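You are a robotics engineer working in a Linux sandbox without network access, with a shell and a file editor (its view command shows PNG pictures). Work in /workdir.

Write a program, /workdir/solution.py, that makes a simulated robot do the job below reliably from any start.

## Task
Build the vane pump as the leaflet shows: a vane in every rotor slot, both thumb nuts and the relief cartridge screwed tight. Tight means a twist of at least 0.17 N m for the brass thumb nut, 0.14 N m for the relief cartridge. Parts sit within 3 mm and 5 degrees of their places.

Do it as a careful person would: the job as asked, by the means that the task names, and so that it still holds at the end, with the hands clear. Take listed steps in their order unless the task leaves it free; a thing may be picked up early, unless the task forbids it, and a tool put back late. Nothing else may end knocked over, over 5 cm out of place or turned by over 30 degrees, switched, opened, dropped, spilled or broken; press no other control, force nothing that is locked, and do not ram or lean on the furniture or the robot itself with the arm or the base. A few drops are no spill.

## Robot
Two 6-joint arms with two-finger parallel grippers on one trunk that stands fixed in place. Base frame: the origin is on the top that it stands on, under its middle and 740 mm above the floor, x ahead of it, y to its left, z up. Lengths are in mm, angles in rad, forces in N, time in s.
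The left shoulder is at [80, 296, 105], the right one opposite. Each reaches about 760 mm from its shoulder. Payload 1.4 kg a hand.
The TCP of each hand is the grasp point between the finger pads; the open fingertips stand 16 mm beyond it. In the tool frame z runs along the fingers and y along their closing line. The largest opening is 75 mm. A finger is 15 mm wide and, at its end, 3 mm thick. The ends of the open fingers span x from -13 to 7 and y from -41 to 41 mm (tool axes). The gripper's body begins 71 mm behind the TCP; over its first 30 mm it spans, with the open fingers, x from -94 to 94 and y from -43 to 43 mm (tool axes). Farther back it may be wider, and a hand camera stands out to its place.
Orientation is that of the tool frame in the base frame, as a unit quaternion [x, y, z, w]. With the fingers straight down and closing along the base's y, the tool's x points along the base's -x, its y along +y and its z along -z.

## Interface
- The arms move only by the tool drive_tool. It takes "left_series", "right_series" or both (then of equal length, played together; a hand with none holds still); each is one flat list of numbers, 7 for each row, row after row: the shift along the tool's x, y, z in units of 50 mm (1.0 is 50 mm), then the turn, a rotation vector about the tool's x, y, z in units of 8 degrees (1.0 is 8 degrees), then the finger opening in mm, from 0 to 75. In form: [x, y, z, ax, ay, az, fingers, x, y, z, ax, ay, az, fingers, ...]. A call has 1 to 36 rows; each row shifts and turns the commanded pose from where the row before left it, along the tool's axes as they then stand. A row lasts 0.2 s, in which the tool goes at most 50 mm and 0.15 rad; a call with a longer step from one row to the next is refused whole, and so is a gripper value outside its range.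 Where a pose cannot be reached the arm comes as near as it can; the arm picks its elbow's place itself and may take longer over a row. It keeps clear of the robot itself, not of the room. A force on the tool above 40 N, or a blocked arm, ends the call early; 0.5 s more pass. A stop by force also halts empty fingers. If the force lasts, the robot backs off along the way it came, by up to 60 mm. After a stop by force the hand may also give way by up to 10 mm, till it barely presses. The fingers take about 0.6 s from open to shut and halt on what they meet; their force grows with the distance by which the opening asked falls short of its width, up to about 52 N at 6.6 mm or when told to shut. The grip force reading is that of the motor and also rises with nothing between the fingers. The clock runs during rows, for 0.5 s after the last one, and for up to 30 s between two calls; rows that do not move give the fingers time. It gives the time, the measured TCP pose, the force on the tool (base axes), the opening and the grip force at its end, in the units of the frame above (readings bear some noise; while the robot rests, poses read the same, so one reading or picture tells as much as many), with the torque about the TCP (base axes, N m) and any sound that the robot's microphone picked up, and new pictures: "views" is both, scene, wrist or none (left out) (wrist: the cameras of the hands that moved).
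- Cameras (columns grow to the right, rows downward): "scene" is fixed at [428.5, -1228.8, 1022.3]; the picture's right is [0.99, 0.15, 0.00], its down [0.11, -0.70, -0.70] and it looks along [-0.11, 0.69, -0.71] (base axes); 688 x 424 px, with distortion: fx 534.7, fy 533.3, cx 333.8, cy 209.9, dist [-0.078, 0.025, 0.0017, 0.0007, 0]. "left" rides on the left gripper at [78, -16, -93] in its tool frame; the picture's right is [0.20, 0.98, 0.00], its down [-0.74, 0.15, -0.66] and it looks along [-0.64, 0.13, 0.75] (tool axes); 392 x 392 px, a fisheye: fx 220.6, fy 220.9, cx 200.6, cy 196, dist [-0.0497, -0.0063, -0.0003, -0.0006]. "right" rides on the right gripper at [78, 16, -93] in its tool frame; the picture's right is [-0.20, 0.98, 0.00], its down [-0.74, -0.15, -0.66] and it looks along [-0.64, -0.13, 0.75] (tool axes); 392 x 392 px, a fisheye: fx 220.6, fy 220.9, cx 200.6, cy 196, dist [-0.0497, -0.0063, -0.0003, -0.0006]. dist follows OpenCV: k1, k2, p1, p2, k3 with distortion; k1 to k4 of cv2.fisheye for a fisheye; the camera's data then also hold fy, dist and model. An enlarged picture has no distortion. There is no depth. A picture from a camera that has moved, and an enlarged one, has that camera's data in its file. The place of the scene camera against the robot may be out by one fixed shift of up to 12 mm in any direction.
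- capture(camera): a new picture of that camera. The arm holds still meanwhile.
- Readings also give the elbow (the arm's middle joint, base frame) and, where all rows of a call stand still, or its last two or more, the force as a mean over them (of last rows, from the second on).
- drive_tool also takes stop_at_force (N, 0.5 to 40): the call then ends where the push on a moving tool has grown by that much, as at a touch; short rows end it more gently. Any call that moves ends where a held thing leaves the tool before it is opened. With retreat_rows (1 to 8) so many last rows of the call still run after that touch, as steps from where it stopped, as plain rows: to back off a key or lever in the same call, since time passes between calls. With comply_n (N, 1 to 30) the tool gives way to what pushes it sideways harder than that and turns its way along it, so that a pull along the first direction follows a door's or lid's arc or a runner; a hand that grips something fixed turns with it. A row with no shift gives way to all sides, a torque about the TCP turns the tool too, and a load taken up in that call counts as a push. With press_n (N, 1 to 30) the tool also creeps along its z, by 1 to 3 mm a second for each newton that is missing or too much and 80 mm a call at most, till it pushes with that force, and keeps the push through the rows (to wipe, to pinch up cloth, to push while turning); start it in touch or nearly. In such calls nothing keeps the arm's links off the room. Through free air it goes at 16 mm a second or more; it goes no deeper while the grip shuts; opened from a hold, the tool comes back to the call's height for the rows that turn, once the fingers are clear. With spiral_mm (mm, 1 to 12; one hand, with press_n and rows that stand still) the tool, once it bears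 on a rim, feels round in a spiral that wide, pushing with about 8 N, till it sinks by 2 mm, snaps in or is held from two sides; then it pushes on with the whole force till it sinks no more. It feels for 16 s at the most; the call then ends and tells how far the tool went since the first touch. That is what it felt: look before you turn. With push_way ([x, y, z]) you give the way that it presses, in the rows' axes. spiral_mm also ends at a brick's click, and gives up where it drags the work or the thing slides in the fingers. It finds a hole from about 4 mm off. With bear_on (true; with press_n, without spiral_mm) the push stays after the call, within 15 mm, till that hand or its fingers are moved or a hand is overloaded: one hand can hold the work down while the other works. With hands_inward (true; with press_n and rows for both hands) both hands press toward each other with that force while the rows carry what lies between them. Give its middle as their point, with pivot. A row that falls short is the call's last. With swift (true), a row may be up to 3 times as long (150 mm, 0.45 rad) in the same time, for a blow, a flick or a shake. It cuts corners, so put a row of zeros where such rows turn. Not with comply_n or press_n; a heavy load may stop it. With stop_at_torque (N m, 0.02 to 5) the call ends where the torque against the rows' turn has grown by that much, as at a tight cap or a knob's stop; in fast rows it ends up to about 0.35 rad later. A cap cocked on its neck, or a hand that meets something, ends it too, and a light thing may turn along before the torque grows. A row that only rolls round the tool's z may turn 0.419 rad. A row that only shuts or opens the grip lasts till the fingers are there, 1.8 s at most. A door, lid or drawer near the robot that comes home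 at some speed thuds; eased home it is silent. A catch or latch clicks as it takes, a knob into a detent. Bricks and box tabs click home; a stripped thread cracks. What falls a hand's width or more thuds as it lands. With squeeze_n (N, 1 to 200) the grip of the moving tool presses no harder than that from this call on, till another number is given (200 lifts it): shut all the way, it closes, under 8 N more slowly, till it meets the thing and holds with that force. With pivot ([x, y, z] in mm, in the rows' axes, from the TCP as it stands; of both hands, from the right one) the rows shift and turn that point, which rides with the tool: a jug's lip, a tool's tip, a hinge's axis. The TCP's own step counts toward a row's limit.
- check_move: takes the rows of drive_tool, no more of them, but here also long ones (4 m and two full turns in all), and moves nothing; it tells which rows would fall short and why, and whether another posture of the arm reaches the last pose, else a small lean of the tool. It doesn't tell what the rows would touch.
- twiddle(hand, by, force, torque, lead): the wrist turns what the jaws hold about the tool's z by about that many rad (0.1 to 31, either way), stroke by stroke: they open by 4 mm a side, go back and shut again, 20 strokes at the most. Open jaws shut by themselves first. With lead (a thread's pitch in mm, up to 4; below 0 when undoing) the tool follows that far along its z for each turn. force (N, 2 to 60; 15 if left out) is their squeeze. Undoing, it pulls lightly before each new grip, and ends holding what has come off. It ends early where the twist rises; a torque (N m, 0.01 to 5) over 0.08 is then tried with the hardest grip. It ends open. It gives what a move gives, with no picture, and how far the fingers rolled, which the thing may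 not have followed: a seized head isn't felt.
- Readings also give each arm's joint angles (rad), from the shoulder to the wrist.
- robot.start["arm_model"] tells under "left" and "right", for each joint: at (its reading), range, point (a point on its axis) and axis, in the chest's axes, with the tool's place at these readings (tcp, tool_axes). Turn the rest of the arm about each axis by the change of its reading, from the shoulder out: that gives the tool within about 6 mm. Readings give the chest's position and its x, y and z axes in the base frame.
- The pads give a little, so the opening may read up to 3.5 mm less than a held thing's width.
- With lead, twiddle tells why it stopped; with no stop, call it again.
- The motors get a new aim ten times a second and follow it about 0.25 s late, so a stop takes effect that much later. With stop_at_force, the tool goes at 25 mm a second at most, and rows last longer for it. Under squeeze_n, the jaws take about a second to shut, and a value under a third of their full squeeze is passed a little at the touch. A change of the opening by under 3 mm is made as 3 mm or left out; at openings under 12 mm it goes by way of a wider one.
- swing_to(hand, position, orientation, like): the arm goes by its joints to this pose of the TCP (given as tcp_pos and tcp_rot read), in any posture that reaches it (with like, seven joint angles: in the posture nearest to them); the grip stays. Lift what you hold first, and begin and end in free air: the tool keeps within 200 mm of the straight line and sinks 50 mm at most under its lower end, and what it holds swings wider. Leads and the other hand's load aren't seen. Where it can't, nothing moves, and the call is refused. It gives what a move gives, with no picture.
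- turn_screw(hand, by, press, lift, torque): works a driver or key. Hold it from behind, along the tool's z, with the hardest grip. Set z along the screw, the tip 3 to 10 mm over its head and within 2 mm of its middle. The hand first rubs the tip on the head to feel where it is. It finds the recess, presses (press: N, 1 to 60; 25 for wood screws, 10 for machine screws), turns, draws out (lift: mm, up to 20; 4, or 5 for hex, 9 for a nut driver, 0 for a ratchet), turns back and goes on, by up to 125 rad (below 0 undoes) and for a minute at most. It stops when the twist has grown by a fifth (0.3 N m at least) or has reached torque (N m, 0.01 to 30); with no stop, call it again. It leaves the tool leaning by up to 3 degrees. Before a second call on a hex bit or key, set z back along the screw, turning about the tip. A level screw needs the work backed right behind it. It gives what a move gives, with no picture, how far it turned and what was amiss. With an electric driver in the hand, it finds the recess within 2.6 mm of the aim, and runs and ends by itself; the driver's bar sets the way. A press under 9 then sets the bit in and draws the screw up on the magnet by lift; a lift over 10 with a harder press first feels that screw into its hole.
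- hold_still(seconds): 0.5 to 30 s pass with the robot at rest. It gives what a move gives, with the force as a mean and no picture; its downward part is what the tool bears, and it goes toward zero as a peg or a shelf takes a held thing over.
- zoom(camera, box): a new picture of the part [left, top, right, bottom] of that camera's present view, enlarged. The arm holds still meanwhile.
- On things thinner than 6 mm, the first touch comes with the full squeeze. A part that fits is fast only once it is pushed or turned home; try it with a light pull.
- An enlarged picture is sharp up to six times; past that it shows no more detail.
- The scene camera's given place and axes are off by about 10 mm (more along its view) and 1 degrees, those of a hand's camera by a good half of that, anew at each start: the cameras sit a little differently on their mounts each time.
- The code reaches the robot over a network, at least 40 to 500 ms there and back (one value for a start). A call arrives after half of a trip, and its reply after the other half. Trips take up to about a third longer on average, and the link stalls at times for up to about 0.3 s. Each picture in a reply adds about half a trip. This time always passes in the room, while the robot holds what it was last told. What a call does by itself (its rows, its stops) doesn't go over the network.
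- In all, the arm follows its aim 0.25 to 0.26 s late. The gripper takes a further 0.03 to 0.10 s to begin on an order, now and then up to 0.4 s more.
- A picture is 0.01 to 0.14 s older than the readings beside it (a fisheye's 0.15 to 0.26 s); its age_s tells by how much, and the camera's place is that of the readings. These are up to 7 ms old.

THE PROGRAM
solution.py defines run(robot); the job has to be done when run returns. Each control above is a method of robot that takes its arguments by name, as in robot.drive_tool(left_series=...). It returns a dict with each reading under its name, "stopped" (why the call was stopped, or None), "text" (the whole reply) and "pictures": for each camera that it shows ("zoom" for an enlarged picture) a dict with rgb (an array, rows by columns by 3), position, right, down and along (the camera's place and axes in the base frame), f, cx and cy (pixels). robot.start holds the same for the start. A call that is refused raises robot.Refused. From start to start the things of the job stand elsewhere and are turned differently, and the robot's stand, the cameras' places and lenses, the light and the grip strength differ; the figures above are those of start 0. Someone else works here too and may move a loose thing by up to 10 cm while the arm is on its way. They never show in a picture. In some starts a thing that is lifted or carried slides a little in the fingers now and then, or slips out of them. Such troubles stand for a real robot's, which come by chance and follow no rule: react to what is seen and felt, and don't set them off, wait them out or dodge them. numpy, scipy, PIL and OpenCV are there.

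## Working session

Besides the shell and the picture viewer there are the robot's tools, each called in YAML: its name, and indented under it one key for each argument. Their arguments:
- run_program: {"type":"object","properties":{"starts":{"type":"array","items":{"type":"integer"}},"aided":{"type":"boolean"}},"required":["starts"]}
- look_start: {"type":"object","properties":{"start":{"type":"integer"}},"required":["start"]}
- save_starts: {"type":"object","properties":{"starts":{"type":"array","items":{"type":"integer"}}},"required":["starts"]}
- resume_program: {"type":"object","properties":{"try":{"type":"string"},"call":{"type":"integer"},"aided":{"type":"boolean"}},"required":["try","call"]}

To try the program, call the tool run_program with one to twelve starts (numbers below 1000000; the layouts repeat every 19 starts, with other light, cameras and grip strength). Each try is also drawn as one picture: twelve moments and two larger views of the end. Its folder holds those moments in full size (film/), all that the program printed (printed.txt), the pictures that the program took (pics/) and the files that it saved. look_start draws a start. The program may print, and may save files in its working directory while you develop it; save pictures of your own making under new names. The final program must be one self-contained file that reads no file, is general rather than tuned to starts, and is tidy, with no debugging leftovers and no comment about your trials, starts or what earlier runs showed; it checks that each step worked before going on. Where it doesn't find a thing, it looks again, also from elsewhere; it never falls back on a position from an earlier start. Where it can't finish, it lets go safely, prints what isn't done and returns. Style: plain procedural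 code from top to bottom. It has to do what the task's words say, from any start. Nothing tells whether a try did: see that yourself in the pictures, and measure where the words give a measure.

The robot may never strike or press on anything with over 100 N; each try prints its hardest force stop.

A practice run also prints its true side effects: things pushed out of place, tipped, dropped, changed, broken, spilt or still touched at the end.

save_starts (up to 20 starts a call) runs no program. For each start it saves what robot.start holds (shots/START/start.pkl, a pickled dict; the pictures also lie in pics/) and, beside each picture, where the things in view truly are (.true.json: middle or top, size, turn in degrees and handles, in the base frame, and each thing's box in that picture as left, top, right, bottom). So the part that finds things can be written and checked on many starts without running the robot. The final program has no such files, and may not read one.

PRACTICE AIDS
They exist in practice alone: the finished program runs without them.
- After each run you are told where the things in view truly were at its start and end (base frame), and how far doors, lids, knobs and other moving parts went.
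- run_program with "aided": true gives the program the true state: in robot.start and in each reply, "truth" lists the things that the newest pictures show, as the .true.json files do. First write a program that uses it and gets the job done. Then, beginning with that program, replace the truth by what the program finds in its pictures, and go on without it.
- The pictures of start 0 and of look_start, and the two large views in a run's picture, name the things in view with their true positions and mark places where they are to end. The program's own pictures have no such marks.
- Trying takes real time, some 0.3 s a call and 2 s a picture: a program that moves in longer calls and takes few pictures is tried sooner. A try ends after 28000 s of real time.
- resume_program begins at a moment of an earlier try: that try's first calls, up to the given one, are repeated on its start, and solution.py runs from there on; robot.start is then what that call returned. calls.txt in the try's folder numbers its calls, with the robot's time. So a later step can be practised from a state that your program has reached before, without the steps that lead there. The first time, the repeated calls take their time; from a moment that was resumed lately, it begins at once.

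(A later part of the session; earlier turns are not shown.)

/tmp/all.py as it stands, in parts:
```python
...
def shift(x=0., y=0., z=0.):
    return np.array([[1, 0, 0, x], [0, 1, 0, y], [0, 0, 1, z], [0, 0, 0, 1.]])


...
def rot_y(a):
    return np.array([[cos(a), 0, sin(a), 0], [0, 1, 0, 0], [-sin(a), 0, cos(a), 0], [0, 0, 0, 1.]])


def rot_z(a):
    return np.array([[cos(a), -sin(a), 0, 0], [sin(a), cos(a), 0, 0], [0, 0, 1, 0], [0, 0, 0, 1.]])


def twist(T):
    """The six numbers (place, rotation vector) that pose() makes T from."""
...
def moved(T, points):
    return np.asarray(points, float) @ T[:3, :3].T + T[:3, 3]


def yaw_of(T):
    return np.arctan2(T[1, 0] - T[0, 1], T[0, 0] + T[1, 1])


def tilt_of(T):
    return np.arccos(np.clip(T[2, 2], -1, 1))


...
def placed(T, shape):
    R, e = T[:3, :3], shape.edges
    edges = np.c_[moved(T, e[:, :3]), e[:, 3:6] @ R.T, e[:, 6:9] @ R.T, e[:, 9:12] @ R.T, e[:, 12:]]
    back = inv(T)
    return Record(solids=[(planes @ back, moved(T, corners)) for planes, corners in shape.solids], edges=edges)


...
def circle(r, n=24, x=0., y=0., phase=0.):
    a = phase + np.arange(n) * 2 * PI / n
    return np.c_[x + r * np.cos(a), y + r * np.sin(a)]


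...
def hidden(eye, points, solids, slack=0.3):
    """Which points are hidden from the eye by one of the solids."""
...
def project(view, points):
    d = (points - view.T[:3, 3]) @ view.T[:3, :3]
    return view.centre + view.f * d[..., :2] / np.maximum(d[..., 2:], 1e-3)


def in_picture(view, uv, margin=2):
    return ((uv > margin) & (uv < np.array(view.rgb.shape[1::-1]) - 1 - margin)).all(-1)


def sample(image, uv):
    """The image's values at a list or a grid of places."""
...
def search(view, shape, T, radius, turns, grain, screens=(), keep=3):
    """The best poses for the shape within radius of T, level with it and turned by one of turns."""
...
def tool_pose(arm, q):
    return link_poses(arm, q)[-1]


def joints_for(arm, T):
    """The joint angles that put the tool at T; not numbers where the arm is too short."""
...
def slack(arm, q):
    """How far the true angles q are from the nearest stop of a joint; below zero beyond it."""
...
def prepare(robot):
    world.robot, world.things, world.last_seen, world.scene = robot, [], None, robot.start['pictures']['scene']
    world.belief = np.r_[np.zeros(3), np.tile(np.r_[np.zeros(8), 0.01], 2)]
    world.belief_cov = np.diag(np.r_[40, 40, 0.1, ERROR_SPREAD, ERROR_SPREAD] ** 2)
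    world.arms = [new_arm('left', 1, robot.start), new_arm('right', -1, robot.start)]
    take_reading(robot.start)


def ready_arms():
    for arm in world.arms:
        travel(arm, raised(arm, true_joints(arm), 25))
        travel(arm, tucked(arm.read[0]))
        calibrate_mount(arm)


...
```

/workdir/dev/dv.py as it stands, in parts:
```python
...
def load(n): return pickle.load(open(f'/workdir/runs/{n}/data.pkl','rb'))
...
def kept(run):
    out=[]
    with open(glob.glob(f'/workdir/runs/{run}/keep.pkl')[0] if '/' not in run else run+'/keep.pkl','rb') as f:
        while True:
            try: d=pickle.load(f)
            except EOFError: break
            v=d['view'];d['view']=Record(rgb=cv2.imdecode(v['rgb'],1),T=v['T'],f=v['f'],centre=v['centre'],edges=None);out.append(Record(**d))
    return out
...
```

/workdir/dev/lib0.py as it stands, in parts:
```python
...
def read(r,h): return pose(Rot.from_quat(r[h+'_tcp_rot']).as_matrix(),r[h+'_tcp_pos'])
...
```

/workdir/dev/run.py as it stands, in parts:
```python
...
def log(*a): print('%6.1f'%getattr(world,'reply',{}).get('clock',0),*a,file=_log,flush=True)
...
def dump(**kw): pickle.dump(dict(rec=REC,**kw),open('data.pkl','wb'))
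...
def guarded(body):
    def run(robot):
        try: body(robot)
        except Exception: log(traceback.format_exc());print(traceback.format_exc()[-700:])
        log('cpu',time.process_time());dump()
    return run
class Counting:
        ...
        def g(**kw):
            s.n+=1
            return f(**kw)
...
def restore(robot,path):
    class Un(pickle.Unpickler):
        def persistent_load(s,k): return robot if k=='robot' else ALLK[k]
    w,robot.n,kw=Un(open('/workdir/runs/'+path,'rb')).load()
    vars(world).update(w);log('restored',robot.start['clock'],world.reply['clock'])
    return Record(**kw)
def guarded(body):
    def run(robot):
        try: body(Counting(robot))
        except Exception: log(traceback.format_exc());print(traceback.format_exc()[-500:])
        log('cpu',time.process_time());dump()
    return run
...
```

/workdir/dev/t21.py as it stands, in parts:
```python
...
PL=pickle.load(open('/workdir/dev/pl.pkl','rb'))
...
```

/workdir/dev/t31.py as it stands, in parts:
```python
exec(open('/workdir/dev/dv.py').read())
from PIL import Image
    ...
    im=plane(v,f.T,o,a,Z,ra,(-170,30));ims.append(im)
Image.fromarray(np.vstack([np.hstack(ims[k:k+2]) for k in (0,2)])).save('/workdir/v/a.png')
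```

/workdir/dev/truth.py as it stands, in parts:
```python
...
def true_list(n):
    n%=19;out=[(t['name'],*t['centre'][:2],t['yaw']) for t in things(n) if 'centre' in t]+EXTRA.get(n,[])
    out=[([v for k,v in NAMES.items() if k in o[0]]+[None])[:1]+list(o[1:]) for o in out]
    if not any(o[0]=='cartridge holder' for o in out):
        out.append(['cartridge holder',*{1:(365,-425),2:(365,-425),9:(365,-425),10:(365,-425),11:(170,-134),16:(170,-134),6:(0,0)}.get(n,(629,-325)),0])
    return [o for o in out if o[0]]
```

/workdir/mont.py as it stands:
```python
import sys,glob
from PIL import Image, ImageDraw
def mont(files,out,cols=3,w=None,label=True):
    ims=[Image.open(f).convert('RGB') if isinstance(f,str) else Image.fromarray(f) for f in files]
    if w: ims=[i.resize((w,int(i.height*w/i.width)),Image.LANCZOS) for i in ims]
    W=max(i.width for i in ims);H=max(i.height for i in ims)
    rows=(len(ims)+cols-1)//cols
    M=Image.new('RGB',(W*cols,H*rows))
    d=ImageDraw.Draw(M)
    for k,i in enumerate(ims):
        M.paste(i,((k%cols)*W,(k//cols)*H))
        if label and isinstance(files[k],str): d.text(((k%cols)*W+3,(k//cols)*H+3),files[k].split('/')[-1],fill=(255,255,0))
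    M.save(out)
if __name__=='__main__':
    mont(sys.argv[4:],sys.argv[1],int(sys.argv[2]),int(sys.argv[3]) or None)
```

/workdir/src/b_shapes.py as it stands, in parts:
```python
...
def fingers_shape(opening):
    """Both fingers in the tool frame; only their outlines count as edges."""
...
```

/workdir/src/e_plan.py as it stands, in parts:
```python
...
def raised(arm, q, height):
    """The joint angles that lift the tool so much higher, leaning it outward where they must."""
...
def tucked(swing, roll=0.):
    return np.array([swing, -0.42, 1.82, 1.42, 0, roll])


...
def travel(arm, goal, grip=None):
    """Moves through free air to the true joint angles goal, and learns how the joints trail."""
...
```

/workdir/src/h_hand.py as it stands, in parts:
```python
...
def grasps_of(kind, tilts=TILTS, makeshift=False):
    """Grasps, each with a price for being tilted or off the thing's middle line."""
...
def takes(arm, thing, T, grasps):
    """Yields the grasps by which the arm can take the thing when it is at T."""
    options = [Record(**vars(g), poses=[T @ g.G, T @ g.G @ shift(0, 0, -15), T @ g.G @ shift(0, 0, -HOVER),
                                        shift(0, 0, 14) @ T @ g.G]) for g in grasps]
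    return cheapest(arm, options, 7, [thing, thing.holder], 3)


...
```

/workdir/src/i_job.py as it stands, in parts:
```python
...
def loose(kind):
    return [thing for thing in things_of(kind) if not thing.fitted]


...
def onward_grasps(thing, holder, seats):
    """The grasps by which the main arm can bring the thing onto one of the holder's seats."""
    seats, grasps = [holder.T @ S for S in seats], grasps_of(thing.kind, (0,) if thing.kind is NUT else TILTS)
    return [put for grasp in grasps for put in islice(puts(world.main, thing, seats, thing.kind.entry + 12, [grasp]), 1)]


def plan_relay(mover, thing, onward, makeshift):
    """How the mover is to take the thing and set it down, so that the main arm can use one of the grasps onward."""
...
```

```bash
cd /workdir; cat > dev/t32.py <<'E'
exec(open('/workdir/dev/dv.py').read())
import matplotlib;matplotlib.use('Agg');import matplotlib.pyplot as plt
def col(view,T,pts): 
    uv=project(view,moved(T,pts))
    return np.median(sample(view.rgb,uv),axis=0) if in_picture(view,uv).all() else None
TOP=list(product((-4,-2,0,2,4),(-0.7,0,0.7),(23.5,)))
D=[];ims=[]
for run in sorted(os.path.basename(p) for p in glob.glob('/workdir/runs/024*')):
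    K=kept(run)
    for i,k in enumerate(K):
        if k.tag!='seated vane': continue
        p=K[i-1];assert p.tag=='pump'
        rot=[T for n,T,d in k.things if n=='rotor'][0];vs=[T for n,T,d in k.things if n=='vane']
        scr=fingers_shape(k.width);scr=placed(k.hand,scr)
        D.append(('zoom',run,k.n,col(k.view,k.T0,TOP)))
        for S in IN_SLOT:
            T=rot@S
            if hidden(p.view.T[:3,3],moved(T,TOP),scr.solids).any(): continue
            full=min(norm((T-v)[:2,3]) for v in vs)<6
            D.append(('full' if full else 'empty',run,k.n,col(p.view,T,TOP)))
        if len(ims)<200 and k.n%3==0: ims.append(cv2.resize(k.view.rgb,(190,190)))
pickle.dump(D,open('/workdir/dev/vcol.pkl','wb'))
fig,ax=plt.subplots(1,2,figsize=(14,6))
for tag,c in (('full','orange'),('empty','b'),('zoom','r')):
    X=np.array([d[3] for d in D if d[0]==tag and d[3] is not None]);print(tag,len(X))
    ax[0].plot(np.log(X[:,0]/X[:,1]),np.log((X[:,2]+.5)/X[:,1]),'.',c=c);ax[1].plot(np.log(X[:,0]/X[:,1]),X[:,1],'.',c=c)
plt.savefig('/workdir/v/b.png',dpi=80)
from PIL import Image
ims=ims[:24];Image.fromarray(np.vstack([np.hstack(ims[k:k+6]) for k in range(0,len(ims)//6*6,6)])).save('/workdir/v/a.png')
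E
python dev/t32.py
```

```text
Traceback (most recent call last):
  File "/workdir/dev/t32.py", line 2, in <module>
    import matplotlib;matplotlib.use('Agg');import matplotlib.pyplot as plt
    ^^^^^^^^^^^^^^^^^
ModuleNotFoundError: No module named 'matplotlib'
```

```bash
cd /workdir; cat >> dev/dv.py <<'E'
def scatter(groups,xr,yr,size=500):
    im=np.full((size,size,3),255,np.uint8)
    for t in np.linspace(0,1,11):
        i=int(t*(size-1));im[::4,i]=180;im[i,::4]=180
        cv2.putText(im,'%.2f'%(xr[0]+t*(xr[1]-xr[0])),(i,size-4),0,.35,(0,0,0));cv2.putText(im,'%.2f'%(yr[1]-t*(yr[1]-yr[0])),(0,i+10),0,.35,(0,0,0))
    for x,y,c in groups:
        for a,b in zip(x,y): cv2.circle(im,(int(np.clip((a-xr[0])/(xr[1]-xr[0]),0,1)*(size-1)),int(np.clip((yr[1]-b)/(yr[1]-yr[0]),0,1)*(size-1))),2,c,-1)
    return im
E
python - <<'E'
p='/workdir/dev/t32.py';s=open(p).read()
s=s.replace("import matplotlib;matplotlib.use('Agg');import matplotlib.pyplot as plt\n","")
a=s.index("fig,ax");s=s[:a]+'''G=[];H=[]
for tag,c in (('full',(255,160,0)),('empty',(0,0,255)),('zoom',(255,0,0))):
    X=np.array([d[3] for d in D if d[0]==tag and d[3] is not None]);print(tag,len(X))
    G.append((np.log(X[:,0]/X[:,1]),np.log((X[:,2]+.5)/X[:,1]),c));H.append((G[-1][0],X[:,1],c))
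from PIL import Image
top=np.hstack([scatter(G,(-.4,.8),(-1.4,.4),570),scatter(H,(-.4,.8),(0,150),570)])
ims=ims[:18];Image.fromarray(np.vstack([top]+[np.hstack(ims[k:k+6]) for k in range(0,len(ims)//6*6,6)])).save('/workdir/v/a.png')
'''
open(p,'w').write(s)
E
python dev/t32.py
```

```text
Traceback (most recent call last):
  File "/workdir/dev/t32.py", line 11, in <module>
    p=K[i-1];assert p.tag=='pump'
                    ^^^^^^^^^^^^^
AssertionError
```

View /workdir/v/a.png

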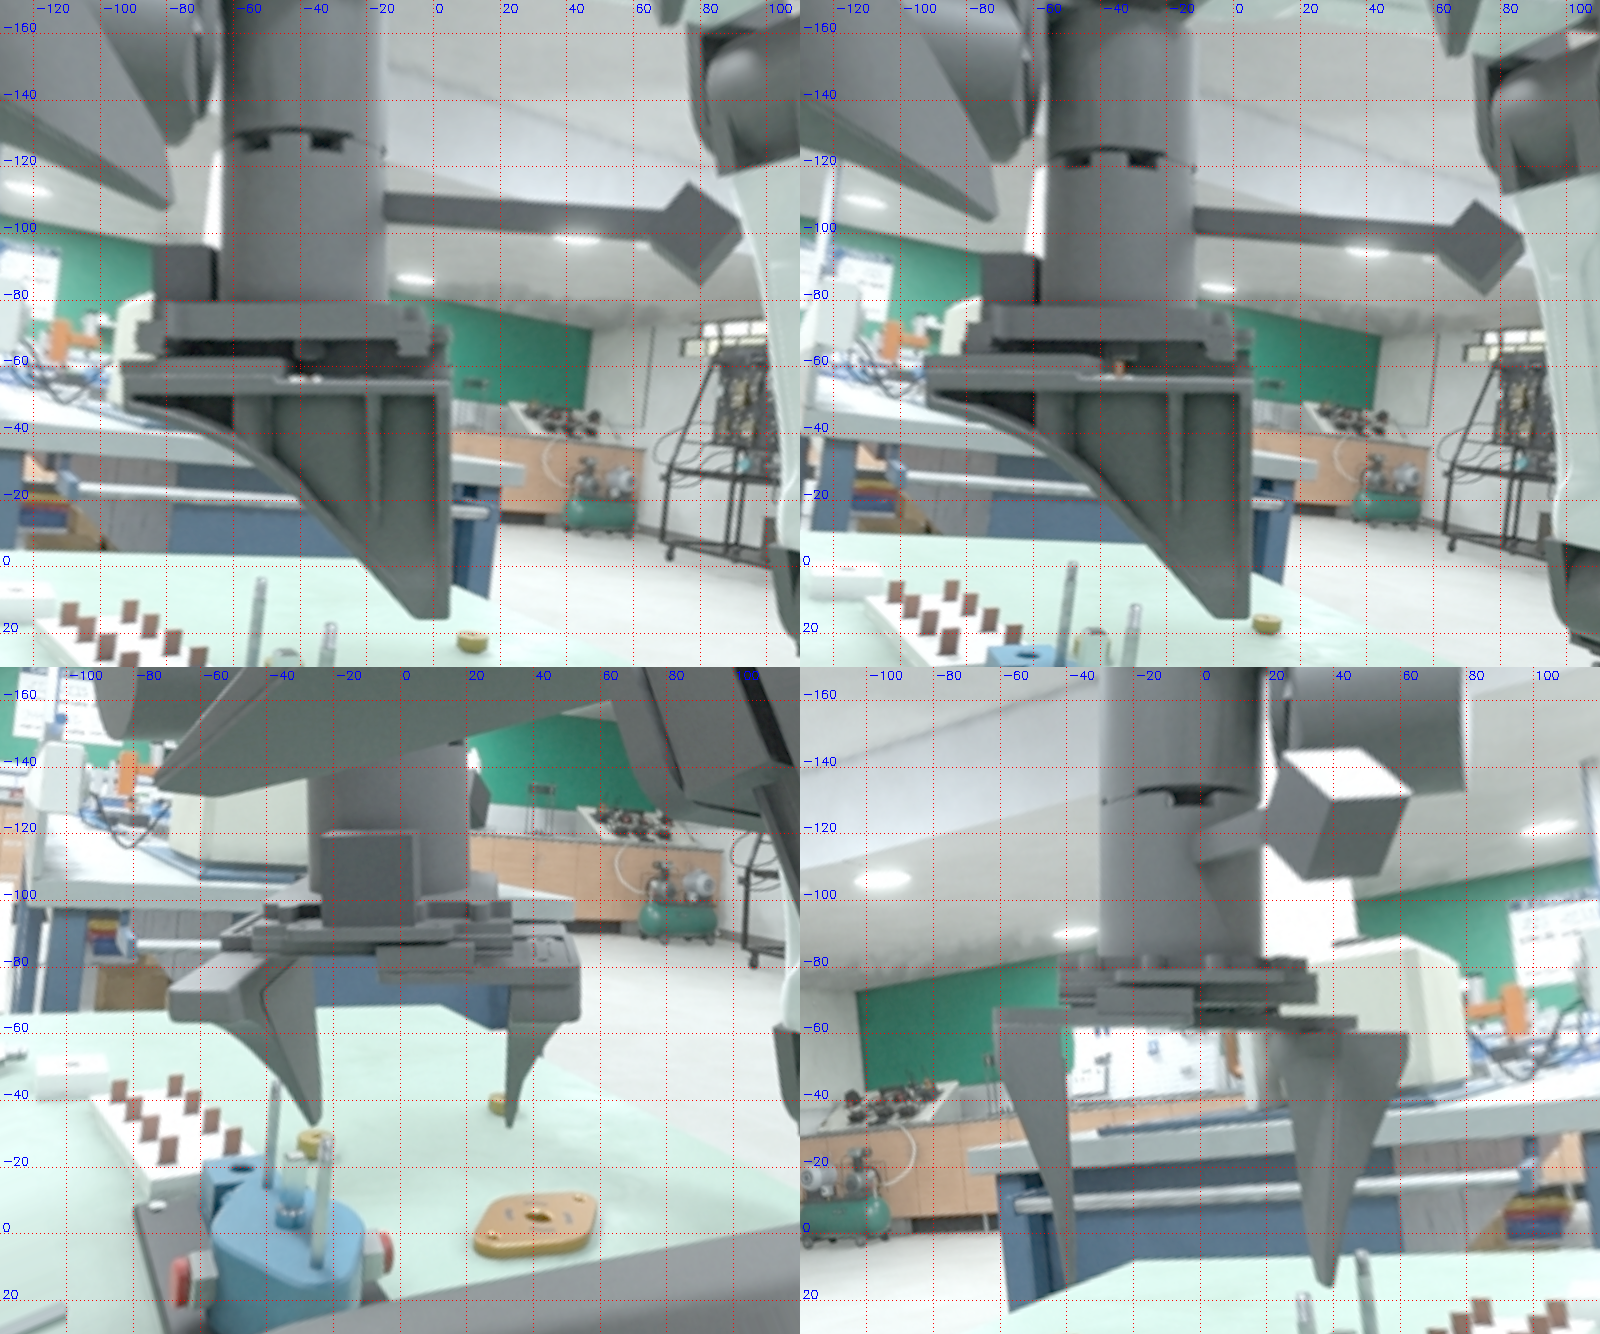

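```bash
cd /workdir; sed -i "s/assert p.tag=='pump'/assert p.tag=='rotor'/" dev/t32.py; python dev/t32.py && echo ok
```

```text
full 301
empty 247
zoom 77
ok
```

View /workdir/v/a.png

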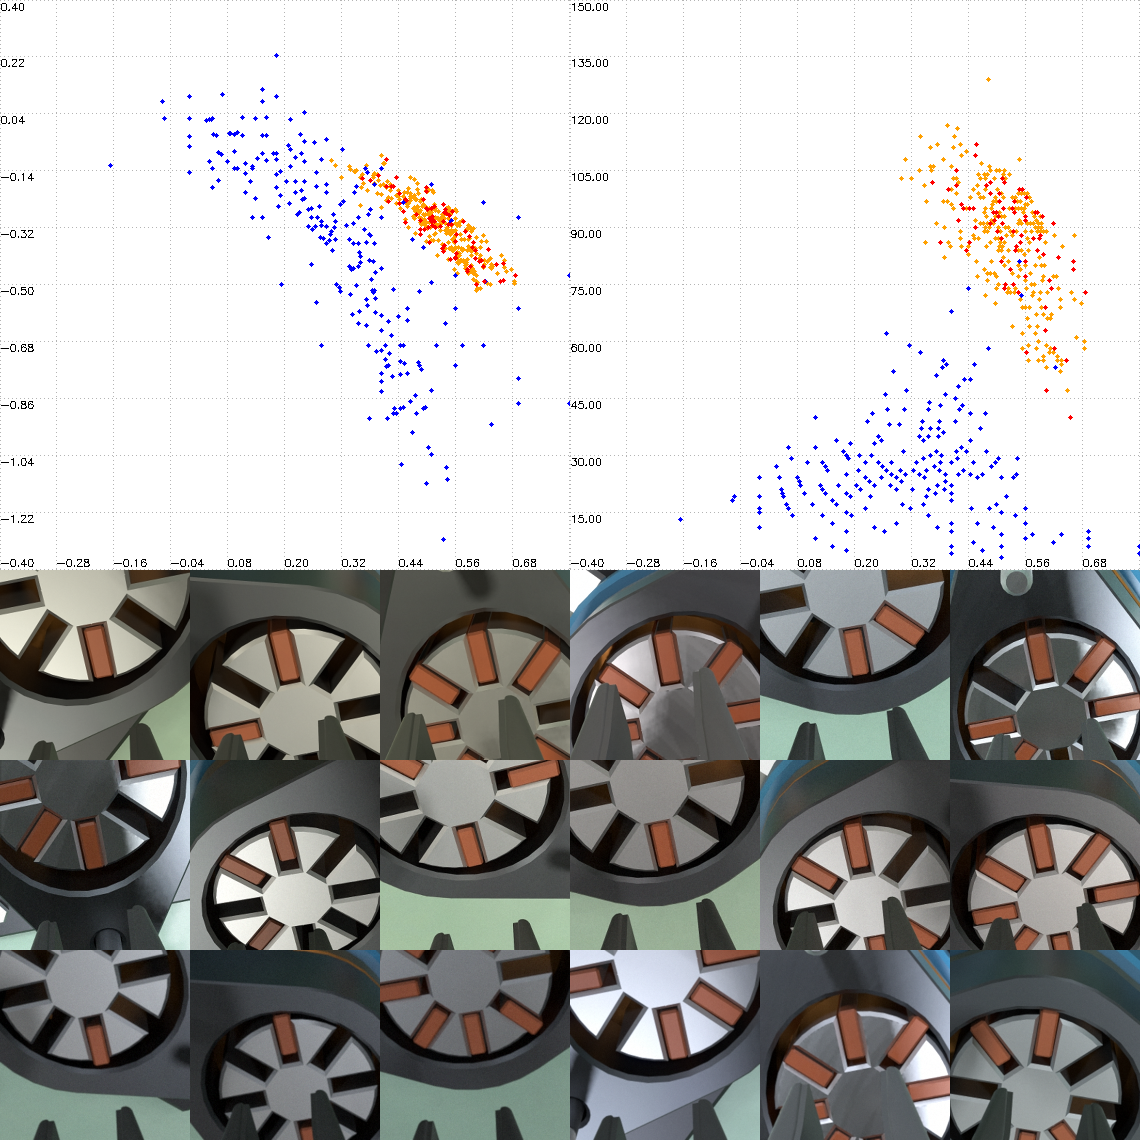

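```bash
cd /workdir; cat > dev/t33.py <<'E'
exec(open('/workdir/dev/dv.py').read())
D=pickle.load(open('/workdir/dev/vcol.pkl','rb'))
for w in (0.3,0.6,1.0):
  for tag in ('zoom','full','empty'):
    X=np.array([d[3] for d in D if d[0]==tag and d[3] is not None and not (tag=='empty' and d[1][-2:] in ('47','48'))]);f=X@[1,-1-w,w]
    print(w,tag,np.sort(f)[:5],np.median(f),np.sort(f)[-5:])
import re
X=np.array([[float(x) for x in l.split()[3:6]] for p in glob.glob('/workdir/runs/02[1-4]*/log.txt') for l in open(p) if re.match(r' *[\d.]+ red ',l)])
print(np.sort(X@[1,-1.6,.6])[:40],len(X))
def red(view,P): return np.median(sample(view.rgb,project(view,P)),axis=0)@[1,-1.6,.6]
for run in sorted(os.path.basename(p) for p in glob.glob('/workdir/runs/024*')):
    out=[]
    for k in kept(run):
        if k.tag!='seated vane': continue
        far=np.sign((k.T0[:3,3]-k.view.T[:3,3])@k.T0[:3,0])
        v=[red(k.view,moved(k.T0,list(product(far*np.array([3.5,4,4.5]),(-0.7,0,0.7),(23.5+h,))))) for h in np.arange(0,26,1.)]
        out.append(next((h for h,x in enumerate(v) if x<13),99))
    print(run,out)
E
python dev/t33.py
```

```text
0.3 zoom [32.2 33.3 35.8 37.9 40.2] 54.0 [65.9 66.8 67.  67.3 68.1]
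0.3 full [32.4 32.7 34.2 34.8 35.1] 51.6 [66.7 67.2 70.6 72.5 73.7]
0.3 empty [-2.6 -1.  -0.7 -0.6 -0.6] 5.599999999999999 [19.  22.3 23.5 26.7 30.8]
0.6 zoom [27.4 27.6 31.6 32.8 35.4] 46.99999999999998 [58.  58.  58.2 58.6 59.6]
0.6 full [28.8 29.4 29.4 30.6 30.8] 44.99999999999998 [58.  59.4 62.2 64.4 65. ]
0.6 empty [-3.2 -1.4 -1.2 -1.2 -1. ] 3.999999999999994 [11.8 13.  13.6 17.4 20.6]
1.0 zoom [20. 21. 26. 26. 27.] 36.0 [46. 47. 47. 48. 50.]
1.0 full [22. 22. 23. 23. 24.] 36.0 [48. 49. 51. 52. 55.]
1.0 empty [-8. -6. -5. -4. -3.] 1.0 [6. 6. 6. 7. 7.]
[-12.4 -10.8 -10.8 -10.4  -8.6  -8.   -7.8  -7.6  -7.   -7.   -6.4  -6.4  -6.4  -6.2  -6.2  -6.   -6.   -6.   -5.8  -5.2  -5.2  -4.8  -4.8  -3.   -3.   -2.6  -2.6  -2.4  -1.6  -0.8  -0.8  -0.8  -0.6
  -0.4  -0.4   0.2   0.6   0.8   0.8   1.8] 210
024_start38 [2, 5, 4, 3, 2, 7, 3, 3]
024_start39 [2, 5, 5, 4, 4, 2, 9, 8]
024_start40 [1, 2, 1, 3, 5, 3, 2, 3]
024_start41 [2, 2, 0, 2, 3, 1, 1, 3]
024_start43 []
024_start45 [3, 3, 2, 3, 3, 3, 5, 6]
024_start46 []
024_start47 [7, 2, 2, 6, 2, 1]
024_start48 [3, 2, 3, 4, 3, 3, 7]
024_start49 [2, 1, 3, 2, 6, 4, 3, 2]
024_start50 [4, 2, 2, 2, 4, 4, 2, 3]
024_start51 [2, 3, 1, 2, 3, 3, 4, 5]
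```

```bash
cd /workdir; cat > dev/t33.py <<'E'
exec(open('/workdir/dev/dv.py').read())
import re
X=np.array([[float(x) for x in l.split()[3:6]] for p in glob.glob('/workdir/runs/02[1-4]*/log.txt') for l in open(p) if re.match(r' *[\d.]+ red ',l)])
m=X[:,0]>1.18*X[:,1];print(np.sort(X[m]@[1,-2,1])[:12],np.sort(X[~m]@[1,-2,1])[-12:],m.sum())
def redness(view,points): return sample(view.rgb,project(view,points))@[1,-2,1]
def height(view,seat):
    x,y,z=moved(inv(seat),view.T[:3,3])-24*UP
    along=np.arange(-18,18,0.25)
    red=redness(view,moved(seat,np.c_[along,0*along,0*along+23.7]))
    gaps=along[red<0.6*np.median(red[abs(along)<3])]
    return (gaps[gaps>0].min(initial=18)-gaps[gaps<0].max(initial=-18)-11)*z/abs(x)
for run in sorted(os.path.basename(p) for p in glob.glob('/workdir/runs/024*')):
    print(run,np.array([height(k.view,k.T0) for k in kept(run) if k.tag=='seated vane']))
E
python dev/t33.py
```

```text
[ 9.  9. 14. 14. 16. 17. 18. 18. 18. 18. 19. 19.] [-4. -4. -4. -3. -2.  1.  2.  3.  4.  4.  4.  5.] 169
024_start38 [0.58 0.57 0.55 0.   0.42 0.87 0.41 0.33]
024_start39 [0.52 0.53 0.53 0.52 0.51 0.   0.71 0.  ]
024_start40 [0.   0.53 0.   0.55 0.57 0.52 0.54 0.55]
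024_start41 [ 0.46  0.    0.35  0.34 -0.67  0.    0.28  0.26]
024_start43 []
024_start45 [1.06 0.52 0.52 0.53 0.51 0.5  0.51 0.53]
024_start46 []
024_start47 [0.   0.49 1.36 1.41 0.61 0.49]
024_start48 [0.   0.   0.6  0.   0.58 0.   0.92]
024_start49 [0.   0.   0.   0.   0.58 0.53 0.58 0.  ]
024_start50 [0.5  0.   0.   0.   0.49 0.   0.   0.75]
024_start51 [0.   0.52 0.   0.   0.52 0.5  0.   0.49]
```

```bash
cd /workdir; grep -v "wide\|CHECKP" runs/024_start51/log.txt | sed -n '/STEP 14/,$p' | cut -c1-170 | head -50; grep -h "slipped out\|left the tool" runs/0[12]*/log.txt | sort | uniq -c | head; grep -c "picked" runs/0[12]*/log.txt | awk -F: '{s+=$2} END {print s}'
```

```text
 990.3 STEP 14 fit_nut [-40.0]
 996.6 #203 thumb nut r f1016 score 0.44 len 1310 [-3.45  1.95 -4.62 -0.09  0.75 -0.15]
1012.9 #204 thumb nut l f1462 score 0.30 len 975 [ 2.46 -3.96  6.27 -0.25 -0.72  0.54]
1012.9 #205 thumb nut l f1462 score 0.32 len 978 [ -0.9    2.3    0.48   0.14   0.12 -14.66]
1030.0 #206 thumb nut r f1078 score 0.45 len 1361 [-2.05  1.54 -5.29 -0.2   0.61 -0.55]
1047.0 #207 thumb nut l f1462 score 0.30 len 982 [ 2.85 -4.17  6.64 -0.34 -0.85  0.44]
1047.0 #208 thumb nut l f1462 score 0.32 len 987 [-0.9   1.26  0.68  0.19  0.15  0.02]
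1064.0 #209 thumb nut r f1076 score 0.46 len 1353 [-1.27  2.65 -7.04  0.16  0.63 -0.44]
1080.7 #210 thumb nut l f1462 score 0.31 len 988 [ 1.06 -2.66  5.39 -0.34 -0.52  0.64]
1080.7 #211 thumb nut l f1462 score 0.31 len 992 [-0.66  0.98  0.68  0.15 -0.05 -0.19]
1098.2 #212 thumb nut r f1078 score 0.46 len 1355 [-0.59  2.03 -5.94  0.15  0.57 -0.42]
1114.9 #213 thumb nut l f1462 score 0.30 len 993 [ 1.57 -1.32  5.77 -0.23 -0.73  0.57]
1114.9 #214 thumb nut l f1462 score 0.31 len 997 [-0.9   1.22  0.77  0.2   0.14  0.15]
1114.9 TROUBLE the thumb nut does not come within reach
1114.9     fetch:98 < start_nut:119 < fit_nut:140 < attempt:49
1138.9 #215 thumb nut r f1083 score 0.45 len 1355 [-1.1   0.14 -6.5   0.11  0.59 -0.73]
1155.8 #216 thumb nut l f1462 score 0.32 len 987 [ 2.54 -4.    5.68 -0.44 -0.8   0.44]
1155.8 #217 thumb nut l f1462 score 0.31 len 992 [-1.15  1.51  0.9   0.22  0.19 -0.07]
1173.3 #218 thumb nut r f1081 score 0.45 len 1353 [-1.25  2.24 -6.58  0.1   0.51 -0.41]
1190.1 #219 thumb nut l f1462 score 0.30 len 985 [ 4.41 -4.16  6.36 -0.45 -0.86  0.32]
1190.1 #220 thumb nut l f1462 score 0.31 len 991 [-1.59  2.08  1.06  0.3   0.13  0.25]
1207.1 #221 thumb nut r f1080 score 0.46 len 1358 [-2.9   2.24 -7.08  0.27  0.86 -0.61]
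1223.6 #222 thumb nut l f1462 score 0.29 len 993 [  1.14  -1.25   5.13  -0.15  -0.66 -14.41]
1223.6 #223 thumb nut l f1462 score 0.30 len 994 [-0.2   0.27  0.36  0.14  0.05 -0.  ]
1240.8 #224 thumb nut r f1008 score 0.43 len 1271 [-0.92  1.04 -6.03 -0.03  0.5  -0.46]
1257.4 #225 thumb nut l f1462 score 0.32 len 993 [ 2.06 -0.65  5.85 -0.03 -0.52  0.3 ]
1257.4 #226 thumb nut l f1462 score 0.31 len 989 [ -0.89   0.75   0.68  -0.     0.08 -14.69]
1257.4 TROUBLE the thumb nut does not come within reach
1257.4     fetch:98 < start_nut:119 < fit_nut:140 < attempt:49
1281.6 #227 thumb nut r f986 score 0.43 len 1255 [-1.67 -0.75 -6.34 -0.06  0.42 -0.72]
1298.2 #228 thumb nut l f1462 score 0.31 len 986 [ 3.66 -0.31  5.83  0.09 -0.71  0.42]
1298.2 #229 thumb nut l f1462 score 0.32 len 991 [-1.39  0.61  0.51  0.08  0.16  0.05]
1315.0 #230 thumb nut r f990 score 0.43 len 1249 [-2.05 -0.04 -5.83 -0.19  0.52 -0.44]
1331.1 #231 thumb nut l f1462 score 0.31 len 992 [ 2.1  -0.54  5.16  0.15 -0.51  0.35]
1331.1 #232 thumb nut l f1462 score 0.31 len 995 [-1.08  0.56  0.22  0.04  0.04  0.05]
1348.2 #233 thumb nut r f989 score 0.44 len 1247 [-1.07 -0.28 -5.89 -0.21  0.56 -0.44]
1364.8 #234 thumb nut l f1462 score 0.32 len 995 [ 2.92  0.07  6.05  0.01 -0.85  0.6 ]
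1364.8 #235 thumb nut l f1462 score 0.32 len 998 [-0.93  0.43  0.6   0.13  0.14  0.17]
1381.9 #236 thumb nut r f989 score 0.43 len 1261 [-1.93 -0.29 -6.35 -0.09  0.63 -0.6 ]
1398.5 #237 thumb nut l f1462 score 0.30 len 989 [  3.91  -0.79   6.25   0.01  -0.8  -14.69]
1398.5 #238 thumb nut l f1462 score 0.31 len 994 [-1.55  0.26  0.77  0.04  0.01  0.06]
1398.5 TROUBLE the thumb nut does not come within reach
1398.5     fetch:98 < start_nut:119 < fit_nut:140 < attempt:49
1422.2 #239 thumb nut r f1021 score 0.45 len 1291 [-2.41 -0.66 -7.3  -0.2   0.82 -0.39]
1438.5 #240 thumb nut l f1462 score 0.31 len 982 [ 5.41 -0.13  6.63  0.17 -0.92  0.43]
1438.5 #241 thumb nut l f1462 score 0.32 len 989 [-2.24  0.31  0.88  0.12  0.19  0.01]
1455.6 #242 thumb nut r f1014 score 0.44 len 1291 [-3.    0.   -7.   -0.24  0.67 -0.54]
1471.9 #243 thumb nut l f1462 score 0.30 len 997 [ 2.42 -0.22  5.7   0.15 -0.72  0.34]
1471.9 #244 thumb nut l f1462 score 0.30 len 1003 [ -1.93   0.27   0.93  -0.03   0.17 -14.88]
1489.6 #245 thumb nut r f1106 score 0.46 len 1395 [-1.33 -0.77 -7.22 -0.53  0.55 -0.38]
      1  137.3 TROUBLE the right arm was stopped: stopped in row 4 (right hand): the held thing left the tool; the commanded pose is now the measured one
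      1 <run_path>.Trouble: the right arm was stopped: stopped in row 15 (right hand): the held thing left the tool; the commanded pose is now the measured one
190
```

```bash
cd /workdir; cat dev/truth.py; cat > dev/t34.py <<'E'
exec(open('/workdir/dev/t21.py').read().split("if __name__")[0])
for n in sorted(PL):
    print(n,'pump',PL[n][0][:2,3].round(),round(yaw_of(PL[n][0])/DEG),'leaf',PL[n][1][:2,3].round(),round(yaw_of(PL[n][1])/DEG),' '.join('%s(%d,%d)'%(a.split()[-1][:4],x,y) for a,x,y,_ in true_list(n) if a!='vane'))
E
python dev/t34.py
```

```text
EXTRA={0:[('vane holder',503.5,-397,-51)],3:[('vane holder',514,-435,-66)],6:[('brass thumb nut',120,-177,120)],8:[('slotted rotor',87,124,128)],9:[('vane holder',212,-285,-76)],
11:[('vane holder',170,67,-165)],13:[('brass thumb nut',532,-437,130)],16:[('vane holder',157,29,-128)],18:[('vane holder',487,-428,-47)]}
NAMES={'plate':'port plate','rotor':'rotor','cam ring':'cam ring','pump vane':'vane','vane holder':'vane holder','cover':'cover','nut':'thumb nut','relief':'relief cartridge','cartridge holder':'cartridge holder'}
def true_list(n):
    n%=19;out=[(t['name'],*t['centre'][:2],t['yaw']) for t in things(n) if 'centre' in t]+EXTRA.get(n,[])
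    out=[([v for k,v in NAMES.items() if k in o[0]]+[None])[:1]+list(o[1:]) for o in out]
    if not any(o[0]=='cartridge holder' for o in out):
        out.append(['cartridge holder',*{1:(365,-425),2:(365,-425),9:(365,-425),10:(365,-425),11:(170,-134),16:(170,-134),6:(0,0)}.get(n,(629,-325)),0])
    return [o for o in out if o[0]]
0 pump [ 314. -177.] -44 leaf [ 479. -128.] -44 plat(174,-200) ring(303,-33) roto(215,68) cove(147,201) nut(519,-596) nut(356,-396) cart(539,-308) hold(503,-397) hold(629,-325)
1 pump [298. -32.] -88 leaf [521. -27.] -88 plat(317,173) ring(424,68) roto(189,-61) cove(345,316) nut(219,-157) nut(380,-145) cart(397,-297) hold(230,-373) hold(365,-425)
2 pump [ 295. -170.] -90 leaf [ 520. -195.] -90 plat(125,-64) ring(433,-156) roto(369,-14) cove(364,178) nut(98,-175) nut(328,-386) cart(223,-640) hold(188,-466) hold(365,-425)
3 pump [ 331. -181.] -44 leaf [437. -46.] -47 plat(208,-247) ring(240,-3) roto(180,-85) cove(76,95) nut(451,-310) nut(685,-285) cart(590,-335) hold(514,-435) hold(629,-325)
4 pump [ 328. -209.] -44 leaf [496. -59.] -44 plat(251,63) ring(473,-144) roto(197,-105) cove(162,194) nut(317,-28) nut(504,-237) cart(532,-473) hold(394,-421) hold(629,-325)
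5 pump [309. -97.] -45 leaf [462.  56.] -48 plat(394,-28) ring(247,-212) roto(130,-12) cove(134,171) nut(618,-465) nut(619,-191) cart(479,-420) hold(373,-331) hold(629,-325)
7 pump [ 322. -180.] -45 leaf [ 523. -108.] -36 plat(172,-101) ring(238,18) roto(471,-187) cove(105,134) nut(544,-515) nut(266,-329) cart(669,-485) hold(422,-413) hold(629,-325)
8 pump [ 327. -162.] -46 leaf [495.  10.] -48 plat(241,-266) ring(422,-19) cove(201,19) nut(316,-455) nut(402,-300) cart(706,-328) hold(493,-267) hold(629,-325) roto(87,124)
9 pump [287. -62.] -90 leaf [513. -83.] -90 plat(282,169) ring(432,-95) roto(126,-46) cove(237,323) nut(451,-455) nut(123,-432) cart(326,-256) hold(365,-425) hold(212,-285)
10 pump [ 298. -136.] -89 leaf [ 487. -149.] -97 plat(75,-147) ring(391,36) roto(215,-37) cove(464,144) nut(400,-154) nut(400,-308) cart(468,-449) hold(193,-447) hold(365,-425)
11 pump [388. 171.] -134 leaf [577.  46.] -134 plat(534,279) ring(473,77) roto(331,306) cove(565,444) nut(52,94) nut(375,-91) cart(30,-91) hold(170,-134) hold(170,67)
12 pump [ 342. -116.] -45 leaf [479.  24.] -45 plat(473,-94) ring(169,-121) roto(376,-18) cove(245,63) nut(259,-232) nut(669,-220) cart(540,-342) hold(462,-407) hold(629,-325)
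13 pump [324. -97.] -45 leaf [495.  47.] -45 plat(178,-224) ring(388,17) roto(202,239) cove(180,-39) nut(591,-229) cart(687,-417) hold(459,-338) hold(629,-325) nut(532,-437)
15 pump [325. -98.] -46 leaf [483.  30.] -51 plat(444,-88) ring(125,-76) roto(331,46) cove(197,231) nut(405,-384) nut(659,-389) cart(441,-239) hold(514,-355) hold(629,-325)
16 pump [388. 171.] -134 leaf [577.  46.] -134 plat(212,244) ring(521,364) roto(446,126) cove(758,373) nut(92,155) nut(335,-151) cart(416,48) hold(170,-134) hold(157,29)
17 pump [ 344. -202.] -45 leaf [514. -58.] -45 plat(183,-57) ring(72,104) roto(209,57) cove(381,-65) nut(498,-277) nut(589,-304) cart(235,-215) hold(318,-397) hold(629,-325)
18 pump [ 322. -195.] -45 leaf [486. -49.] -44 plat(471,-158) ring(108,-44) roto(298,-45) cove(247,171) nut(416,-513) nut(466,-290) cart(523,-327) hold(487,-428) hold(629,-325)
```

```bash
cd /workdir; cat > dev/off.py <<'E'
exec(open('/workdir/dev/run.py').read())
class Fake:
    start={'clock':0};n=0
def off(path): restore(Fake(),path)
def listing():
    for t in world.things: print(t.kind.name,t.T[:3,3].round(),round(yaw_of(t.T)/DEG),'doubt %.0f'%t.doubt,t.fitted)
E
cat > dev/t35.py <<'E'
exec(open('/workdir/dev/off.py').read())
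off('024_start51/ck_s14.pkl');listing()
R=world.main;S=shift(-40,0,COVER_TOP)
for a in world.arms: a.read=tucked(a.side*.5)
for nut in loose(NUT):
    onward=onward_grasps(nut,world.pump,[S@rot_z(a) for a in NUT.turns]);print(len(onward))
    print([round(180-tilt_of(g.G)/DEG) for g in takes(R,nut,nut.T,grasps_of(NUT))])
    print(plan_relay(R,nut,onward,False))
E
python dev/t35.py | grep -v "^vane "
```

```text
 990.3 restored 0 990.3
pump body [ 306. -121.    0.] -45 doubt 0 False
leaflet [487.  29.   0.] -46 doubt 10 False
thumb nut [ 577. -235.    0.] 14 doubt 12 False
thumb nut [ 517. -441.    0.] 13 doubt 12 False
relief cartridge [ 683. -425.   12.] -15 doubt 15 False
cartridge holder [ 620. -329.    0.] 45 doubt 14 False
cam ring [ 306. -121.   52.] 135 doubt 0 True
cover [ 305. -121.   77.] -45 doubt 0 True
port plate [ 306. -121.   44.] 135 doubt 0 True
rotor [ 306. -121.   52.] -45 doubt 0 True
12
[20, 10, 20, 20, 20, 28, 28, 28, 28, 28, 35, 35, 35, 35, 35, 40, 40, 40, 44, 44, 44]
<recmod.Record object at 0x7f76c5b52c90>
12
[0, 0, 0, 10, 10, 10, 10, 10, 10, 10, 20, 20, 20, 10, 20, 20, 20, 28, 28, 28, 28, 28, 28, 35, 35, 35, 35, 35, 40, 35, 40, 40, 40, 44, 44, 44, 44]
<recmod.Record object at 0x7f76c5b7f170>
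```

```bash
cd /workdir; grep -v "wide\|CHECKP\|stroke\|pump r" runs/024_start40/log.txt | sed -n '/STEP 14/,$p' | cut -c1-170 | head -60;  grep -h "relay\|plan thumb" runs/022_start2/log.txt | cut -c1-200
```

```text
 776.8 STEP 14 fit_nut [-40.0]
 783.4 #178 thumb nut r f916 score 0.34 len 675 [  1.83 -18.65  -0.51  -0.43   0.25  -0.68]
 783.4 #179 thumb nut r f1401 score 0.40 len 1662 [ 1.02  6.2  -0.57 -0.43  0.43  1.84]
 783.4 plan thumb nut tilt 0.0 [-0.32  0.27  1.95  0.92 -0.01 -0.08] [ 0.65  0.24  1.62  1.28  0.   -0.11]
 788.8 #180 thumb nut r f1462 score 0.48 len 2417 [-0.1   0.1  -0.41 -0.15  0.32 -0.26]
 792.3 #181 thumb nut r f1462 score 0.47 len 2150 [-0.17  0.59 -0.17 -0.    0.29 -0.14]
 798.4 picked thumb nut miss 0.9 [ 0.14  0.15 -0.58  0.01 -0.   -0.  ] width 23.4 51.9
 801.4 #182 held thumb nut r f1462 score 0.51 len 2679 [ 0.41 -0.28  0.58 -0.03 -0.13 -5.01]
 810.1 #183 held thumb nut r f1462 score 0.49 len 2678 [-0.01  0.    0.01  0.01 -0.01  0.02]
 815.1 lined miss 0.7 [ 0.09 -0.49 11.35 -0.01  0.01  0.01] moved 20.8
 815.1 #185 held thumb nut r f1462 score 0.48 len 2645 [-0.01  0.01  0.01  0.02  0.01  0.03]
 820.4 lined miss 0.9 [ 0.12 -0.62 11.38 -0.01  0.01 -0.02] moved 1.6
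 820.4 #187 held thumb nut r f1462 score 0.49 len 2646 [-0.    0.    0.    0.01 -0.01  0.03]
 820.4 lined miss 0.9 [ 0.13 -0.62 11.48 -0.01  0.01 -0.01] moved 0.0
 823.3 dipped [ 0.23 -0.46  6.05  0.   -0.01 -0.01] entry 7.599999999999994 [-4.7, -3.5, 2.0]
 832.6 pulled 5.054944348374391 5.418431433678663
 836.3 #190 seated thumb nut r f1462 score 0.47 len 2851 [-0.37 -0.46  6.49 -0.08  0.04 -1.27]
 850.2 #192 seated thumb nut r f1462 score 0.49 len 2784 [ 0.18  0.06  5.87  0.01  0.22 -1.35]
 855.0 #193 thumb nut r f1462 score 0.50 len 3205 [-0.2  -0.37  0.32  0.06  0.17  0.16]
 878.3 #194 thumb nut r f1462 score 0.50 len 3216 [-0.54  1.3  -1.41  0.12 -0.12 -0.2 ]
 903.9 #195 thumb nut r f1462 score 0.50 len 3264 [ 0.09  0.04 -0.56  0.04 -0.    0.64]
 929.6 #196 thumb nut r f1462 score 0.50 len 3240 [ 0.01  0.08 -0.81 -0.02  0.01 -0.04]
 955.0 #197 thumb nut r f1462 score 0.49 len 3247 [-0.06 -0.4  -0.53 -0.06 -0.01 -0.38]
 979.6 #198 thumb nut r f1462 score 0.50 len 3242 [-0.25 -0.07 -0.6  -0.06  0.11  0.9 ]
1012.2 #199 thumb nut r f1462 score 0.49 len 3265 [ 0.16  0.15 -0.62  0.02 -0.03  0.18]
1041.3 #200 thumb nut r f1462 score 0.48 len 3243 [-0.11  0.04 -0.72 -0.01  0.03 -0.13]
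1070.1 #201 thumb nut r f1462 score 0.49 len 3254 [ 0.32 -0.01 -0.94  0.04 -0.09  2.27]
1086.0 #202 thumb nut r f1462 score 0.53 len 3289 [-0.26 -1.35  0.29  0.11 -0.11 -6.37]
1110.0 tighten 0.04666666666666667 [0.13 0.19 0.16 0.18 0.17 0.25 0.23 0.23 0.24 0.26 0.3  0.3  0.28 0.31 0.35 0.37]
1116.0 #204 seated thumb nut r f1462 score 0.48 len 2858 [-0.33 -0.55  0.48  0.01 -0.16  2.88]
1116.0 STEP 15 fit_nut [40.0]
1116.0 plan thumb nut tilt 0.0 [-0.32  0.27  1.95  0.93 -0.01 -0.08] [0.43 0.09 1.8  1.25 0.   0.12]
1124.0 #205 thumb nut r f1462 score 0.00 len 2673 [-8.93 -0.44  0.74  0.41 -0.44  0.91]
1124.0 TROUBLE the thumb nut is not where it was
1124.0     sight_or_lose:229 < pick:83 < fetch:96 < start_nut:119 < fit_nut:140 < attempt:49
1142.2 #210 ? thumb nut r f1462 score 0.03 len 618 [ 4.84 -2.58  2.96 -0.01  0.37  2.03]
1142.2 #211 ? thumb nut r f1462 score 0.06 len 1690 [ 4.98 -1.06 -3.44 -2.72  0.61  4.87]
1161.9 #216 ? thumb nut r f1462 score 0.16 len 631 [13.86 -6.1  -0.92 -1.62 -0.68 -4.29]
1167.5 #218 ? thumb nut r f1462 score 0.03 len 1166 [ 7.87 -1.86  0.34  0.48  0.09  6.59]
1167.5 #219 ? thumb nut r f1462 score 0.04 len 981 [-17.89  -5.95   3.32   0.66   0.76   8.59]
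1167.5 #220 ? thumb nut r f1462 score 0.09 len 498 [-14.18 -20.54  -9.66   0.49  -0.25  23.46]
1167.5 #221 ? thumb nut r f1462 score 0.02 len 1027 [-15.83  -3.92   2.23   0.72  -0.12   5.4 ]
1167.5 #222 ? thumb nut r f1462 score 0.03 len 996 [-14.02  -4.95   1.67   0.54  -0.07   5.08]
1167.5 #223 ? thumb nut r f1462 score 0.03 len 1127 [17.22  2.59  0.37 -0.54 -0.11 -7.08]
1182.7 #225 ? thumb nut r f1462 score 0.07 len 1282 [ 8.78 -2.15 -0.27 -0.02 -0.91  6.04]
1182.7 #226 ? thumb nut r f1462 score 0.03 len 1114 [ 5.92  6.71  0.23  0.12 -0.06 10.73]
1210.0 #230 ? thumb nut l f1462 score 0.20 len 796 [-21.45  12.01   1.02   1.44   0.36   1.74]
1214.4 #232 ? thumb nut l f1462 score 0.36 len 786 [-4.8  -8.32  0.75  0.74  0.53  4.05]
1226.5 #233 thumb nut r f894 score 0.37 len 1216 [-3.47 -2.86  1.02  0.28  0.14 -0.33]
1243.0 #234 thumb nut l f1462 score 0.38 len 1265 [ 0.33 -0.32  0.68 -0.48 -0.2   0.19]
1253.3 TROUBLE no arm can fetch the thumb nut
1253.3     relay:82 < fetch:97 < start_nut:119 < fit_nut:140 < attempt:49
1258.2 TROUBLE no arm can fetch the thumb nut
1258.2     relay:82 < fetch:97 < start_nut:119 < fit_nut:140 < attempt:49
1263.0 TROUBLE no arm can fetch the thumb nut
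1263.0     relay:82 < fetch:97 < start_nut:119 < fit_nut:140 < attempt:49
1268.3 TROUBLE no arm can fetch the thumb nut
1268.3     relay:82 < fetch:97 < start_nut:119 < fit_nut:140 < attempt:49
1273.4 TROUBLE no arm can fetch the thumb nut
1273.4     relay:82 < fetch:97 < start_nut:119 < fit_nut:140 < attempt:49
```

```bash
cd /workdir; cat > solution.py <<'E'
exec(open('/workdir/dev/run.py').read())
import re
def rows_via(arm,qs):
    rows=[];T=tool_pose(arm,arm.aim)
    for q in qs:
        U=tool_pose(arm,q);d=twist(inv(T)@U);rows+=[*d[:3]/50,*d[3:]/(8*DEG),arm.grip];T=U
    return {arm.name+'_series':[float(x) for x in rows]}
def body(robot):
    prepare(robot);ready_arms()
    L,R=world.arms
    travel(L,tucked(0.5),39);travel(R,tucked(-0.5),39)
    for arm,turns,tilts in ((L,(0,90,180,270),(0,20,-20,35,-35)),(R,(0,45,90,135,180,225,270,315),(0,20,-20,35,-35))):
      for turn,tilt in product(turns,tilts):
        G=shift(0,0,3.5+5.7*abs(sin(tilt*DEG)))@rot_z(turn*DEG)@DOWN@rot_y(tilt*DEG)@shift(0,0,-16)
        ys=np.linspace(-135,-200,24)
        qs=[joints_for(arm,shift(98,y)@G) for y in ys]
        if min(slack(arm,q) for q in qs[:16])<0: continue
        qs=[q for q in qs if slack(arm,q)>0]
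        up=raised(arm,qs[0],60);mid=np.r_[0,up[1:]]
        lead=[*np.linspace(arm.aim,mid,5)[1:],*np.linspace(mid,up,7)[1:],*np.linspace(up,qs[0],3)[1:]]
        try: t=robot.check_move(**rows_via(arm,lead+qs))['text']
        except robot.Refused as e: log(e);continue
        m=re.search(r'row ([\d, ]+)\(row (\d+): ([^;]*); ([^;]*)',t)
        log(arm.name,turn,tilt,qs[14],(m[1],'y=%.0f'%ys[max(int(m[2])-13,0)],m[3],m[4]) if m else t)
run=guarded(body)
E
```

```text
(no output)
```

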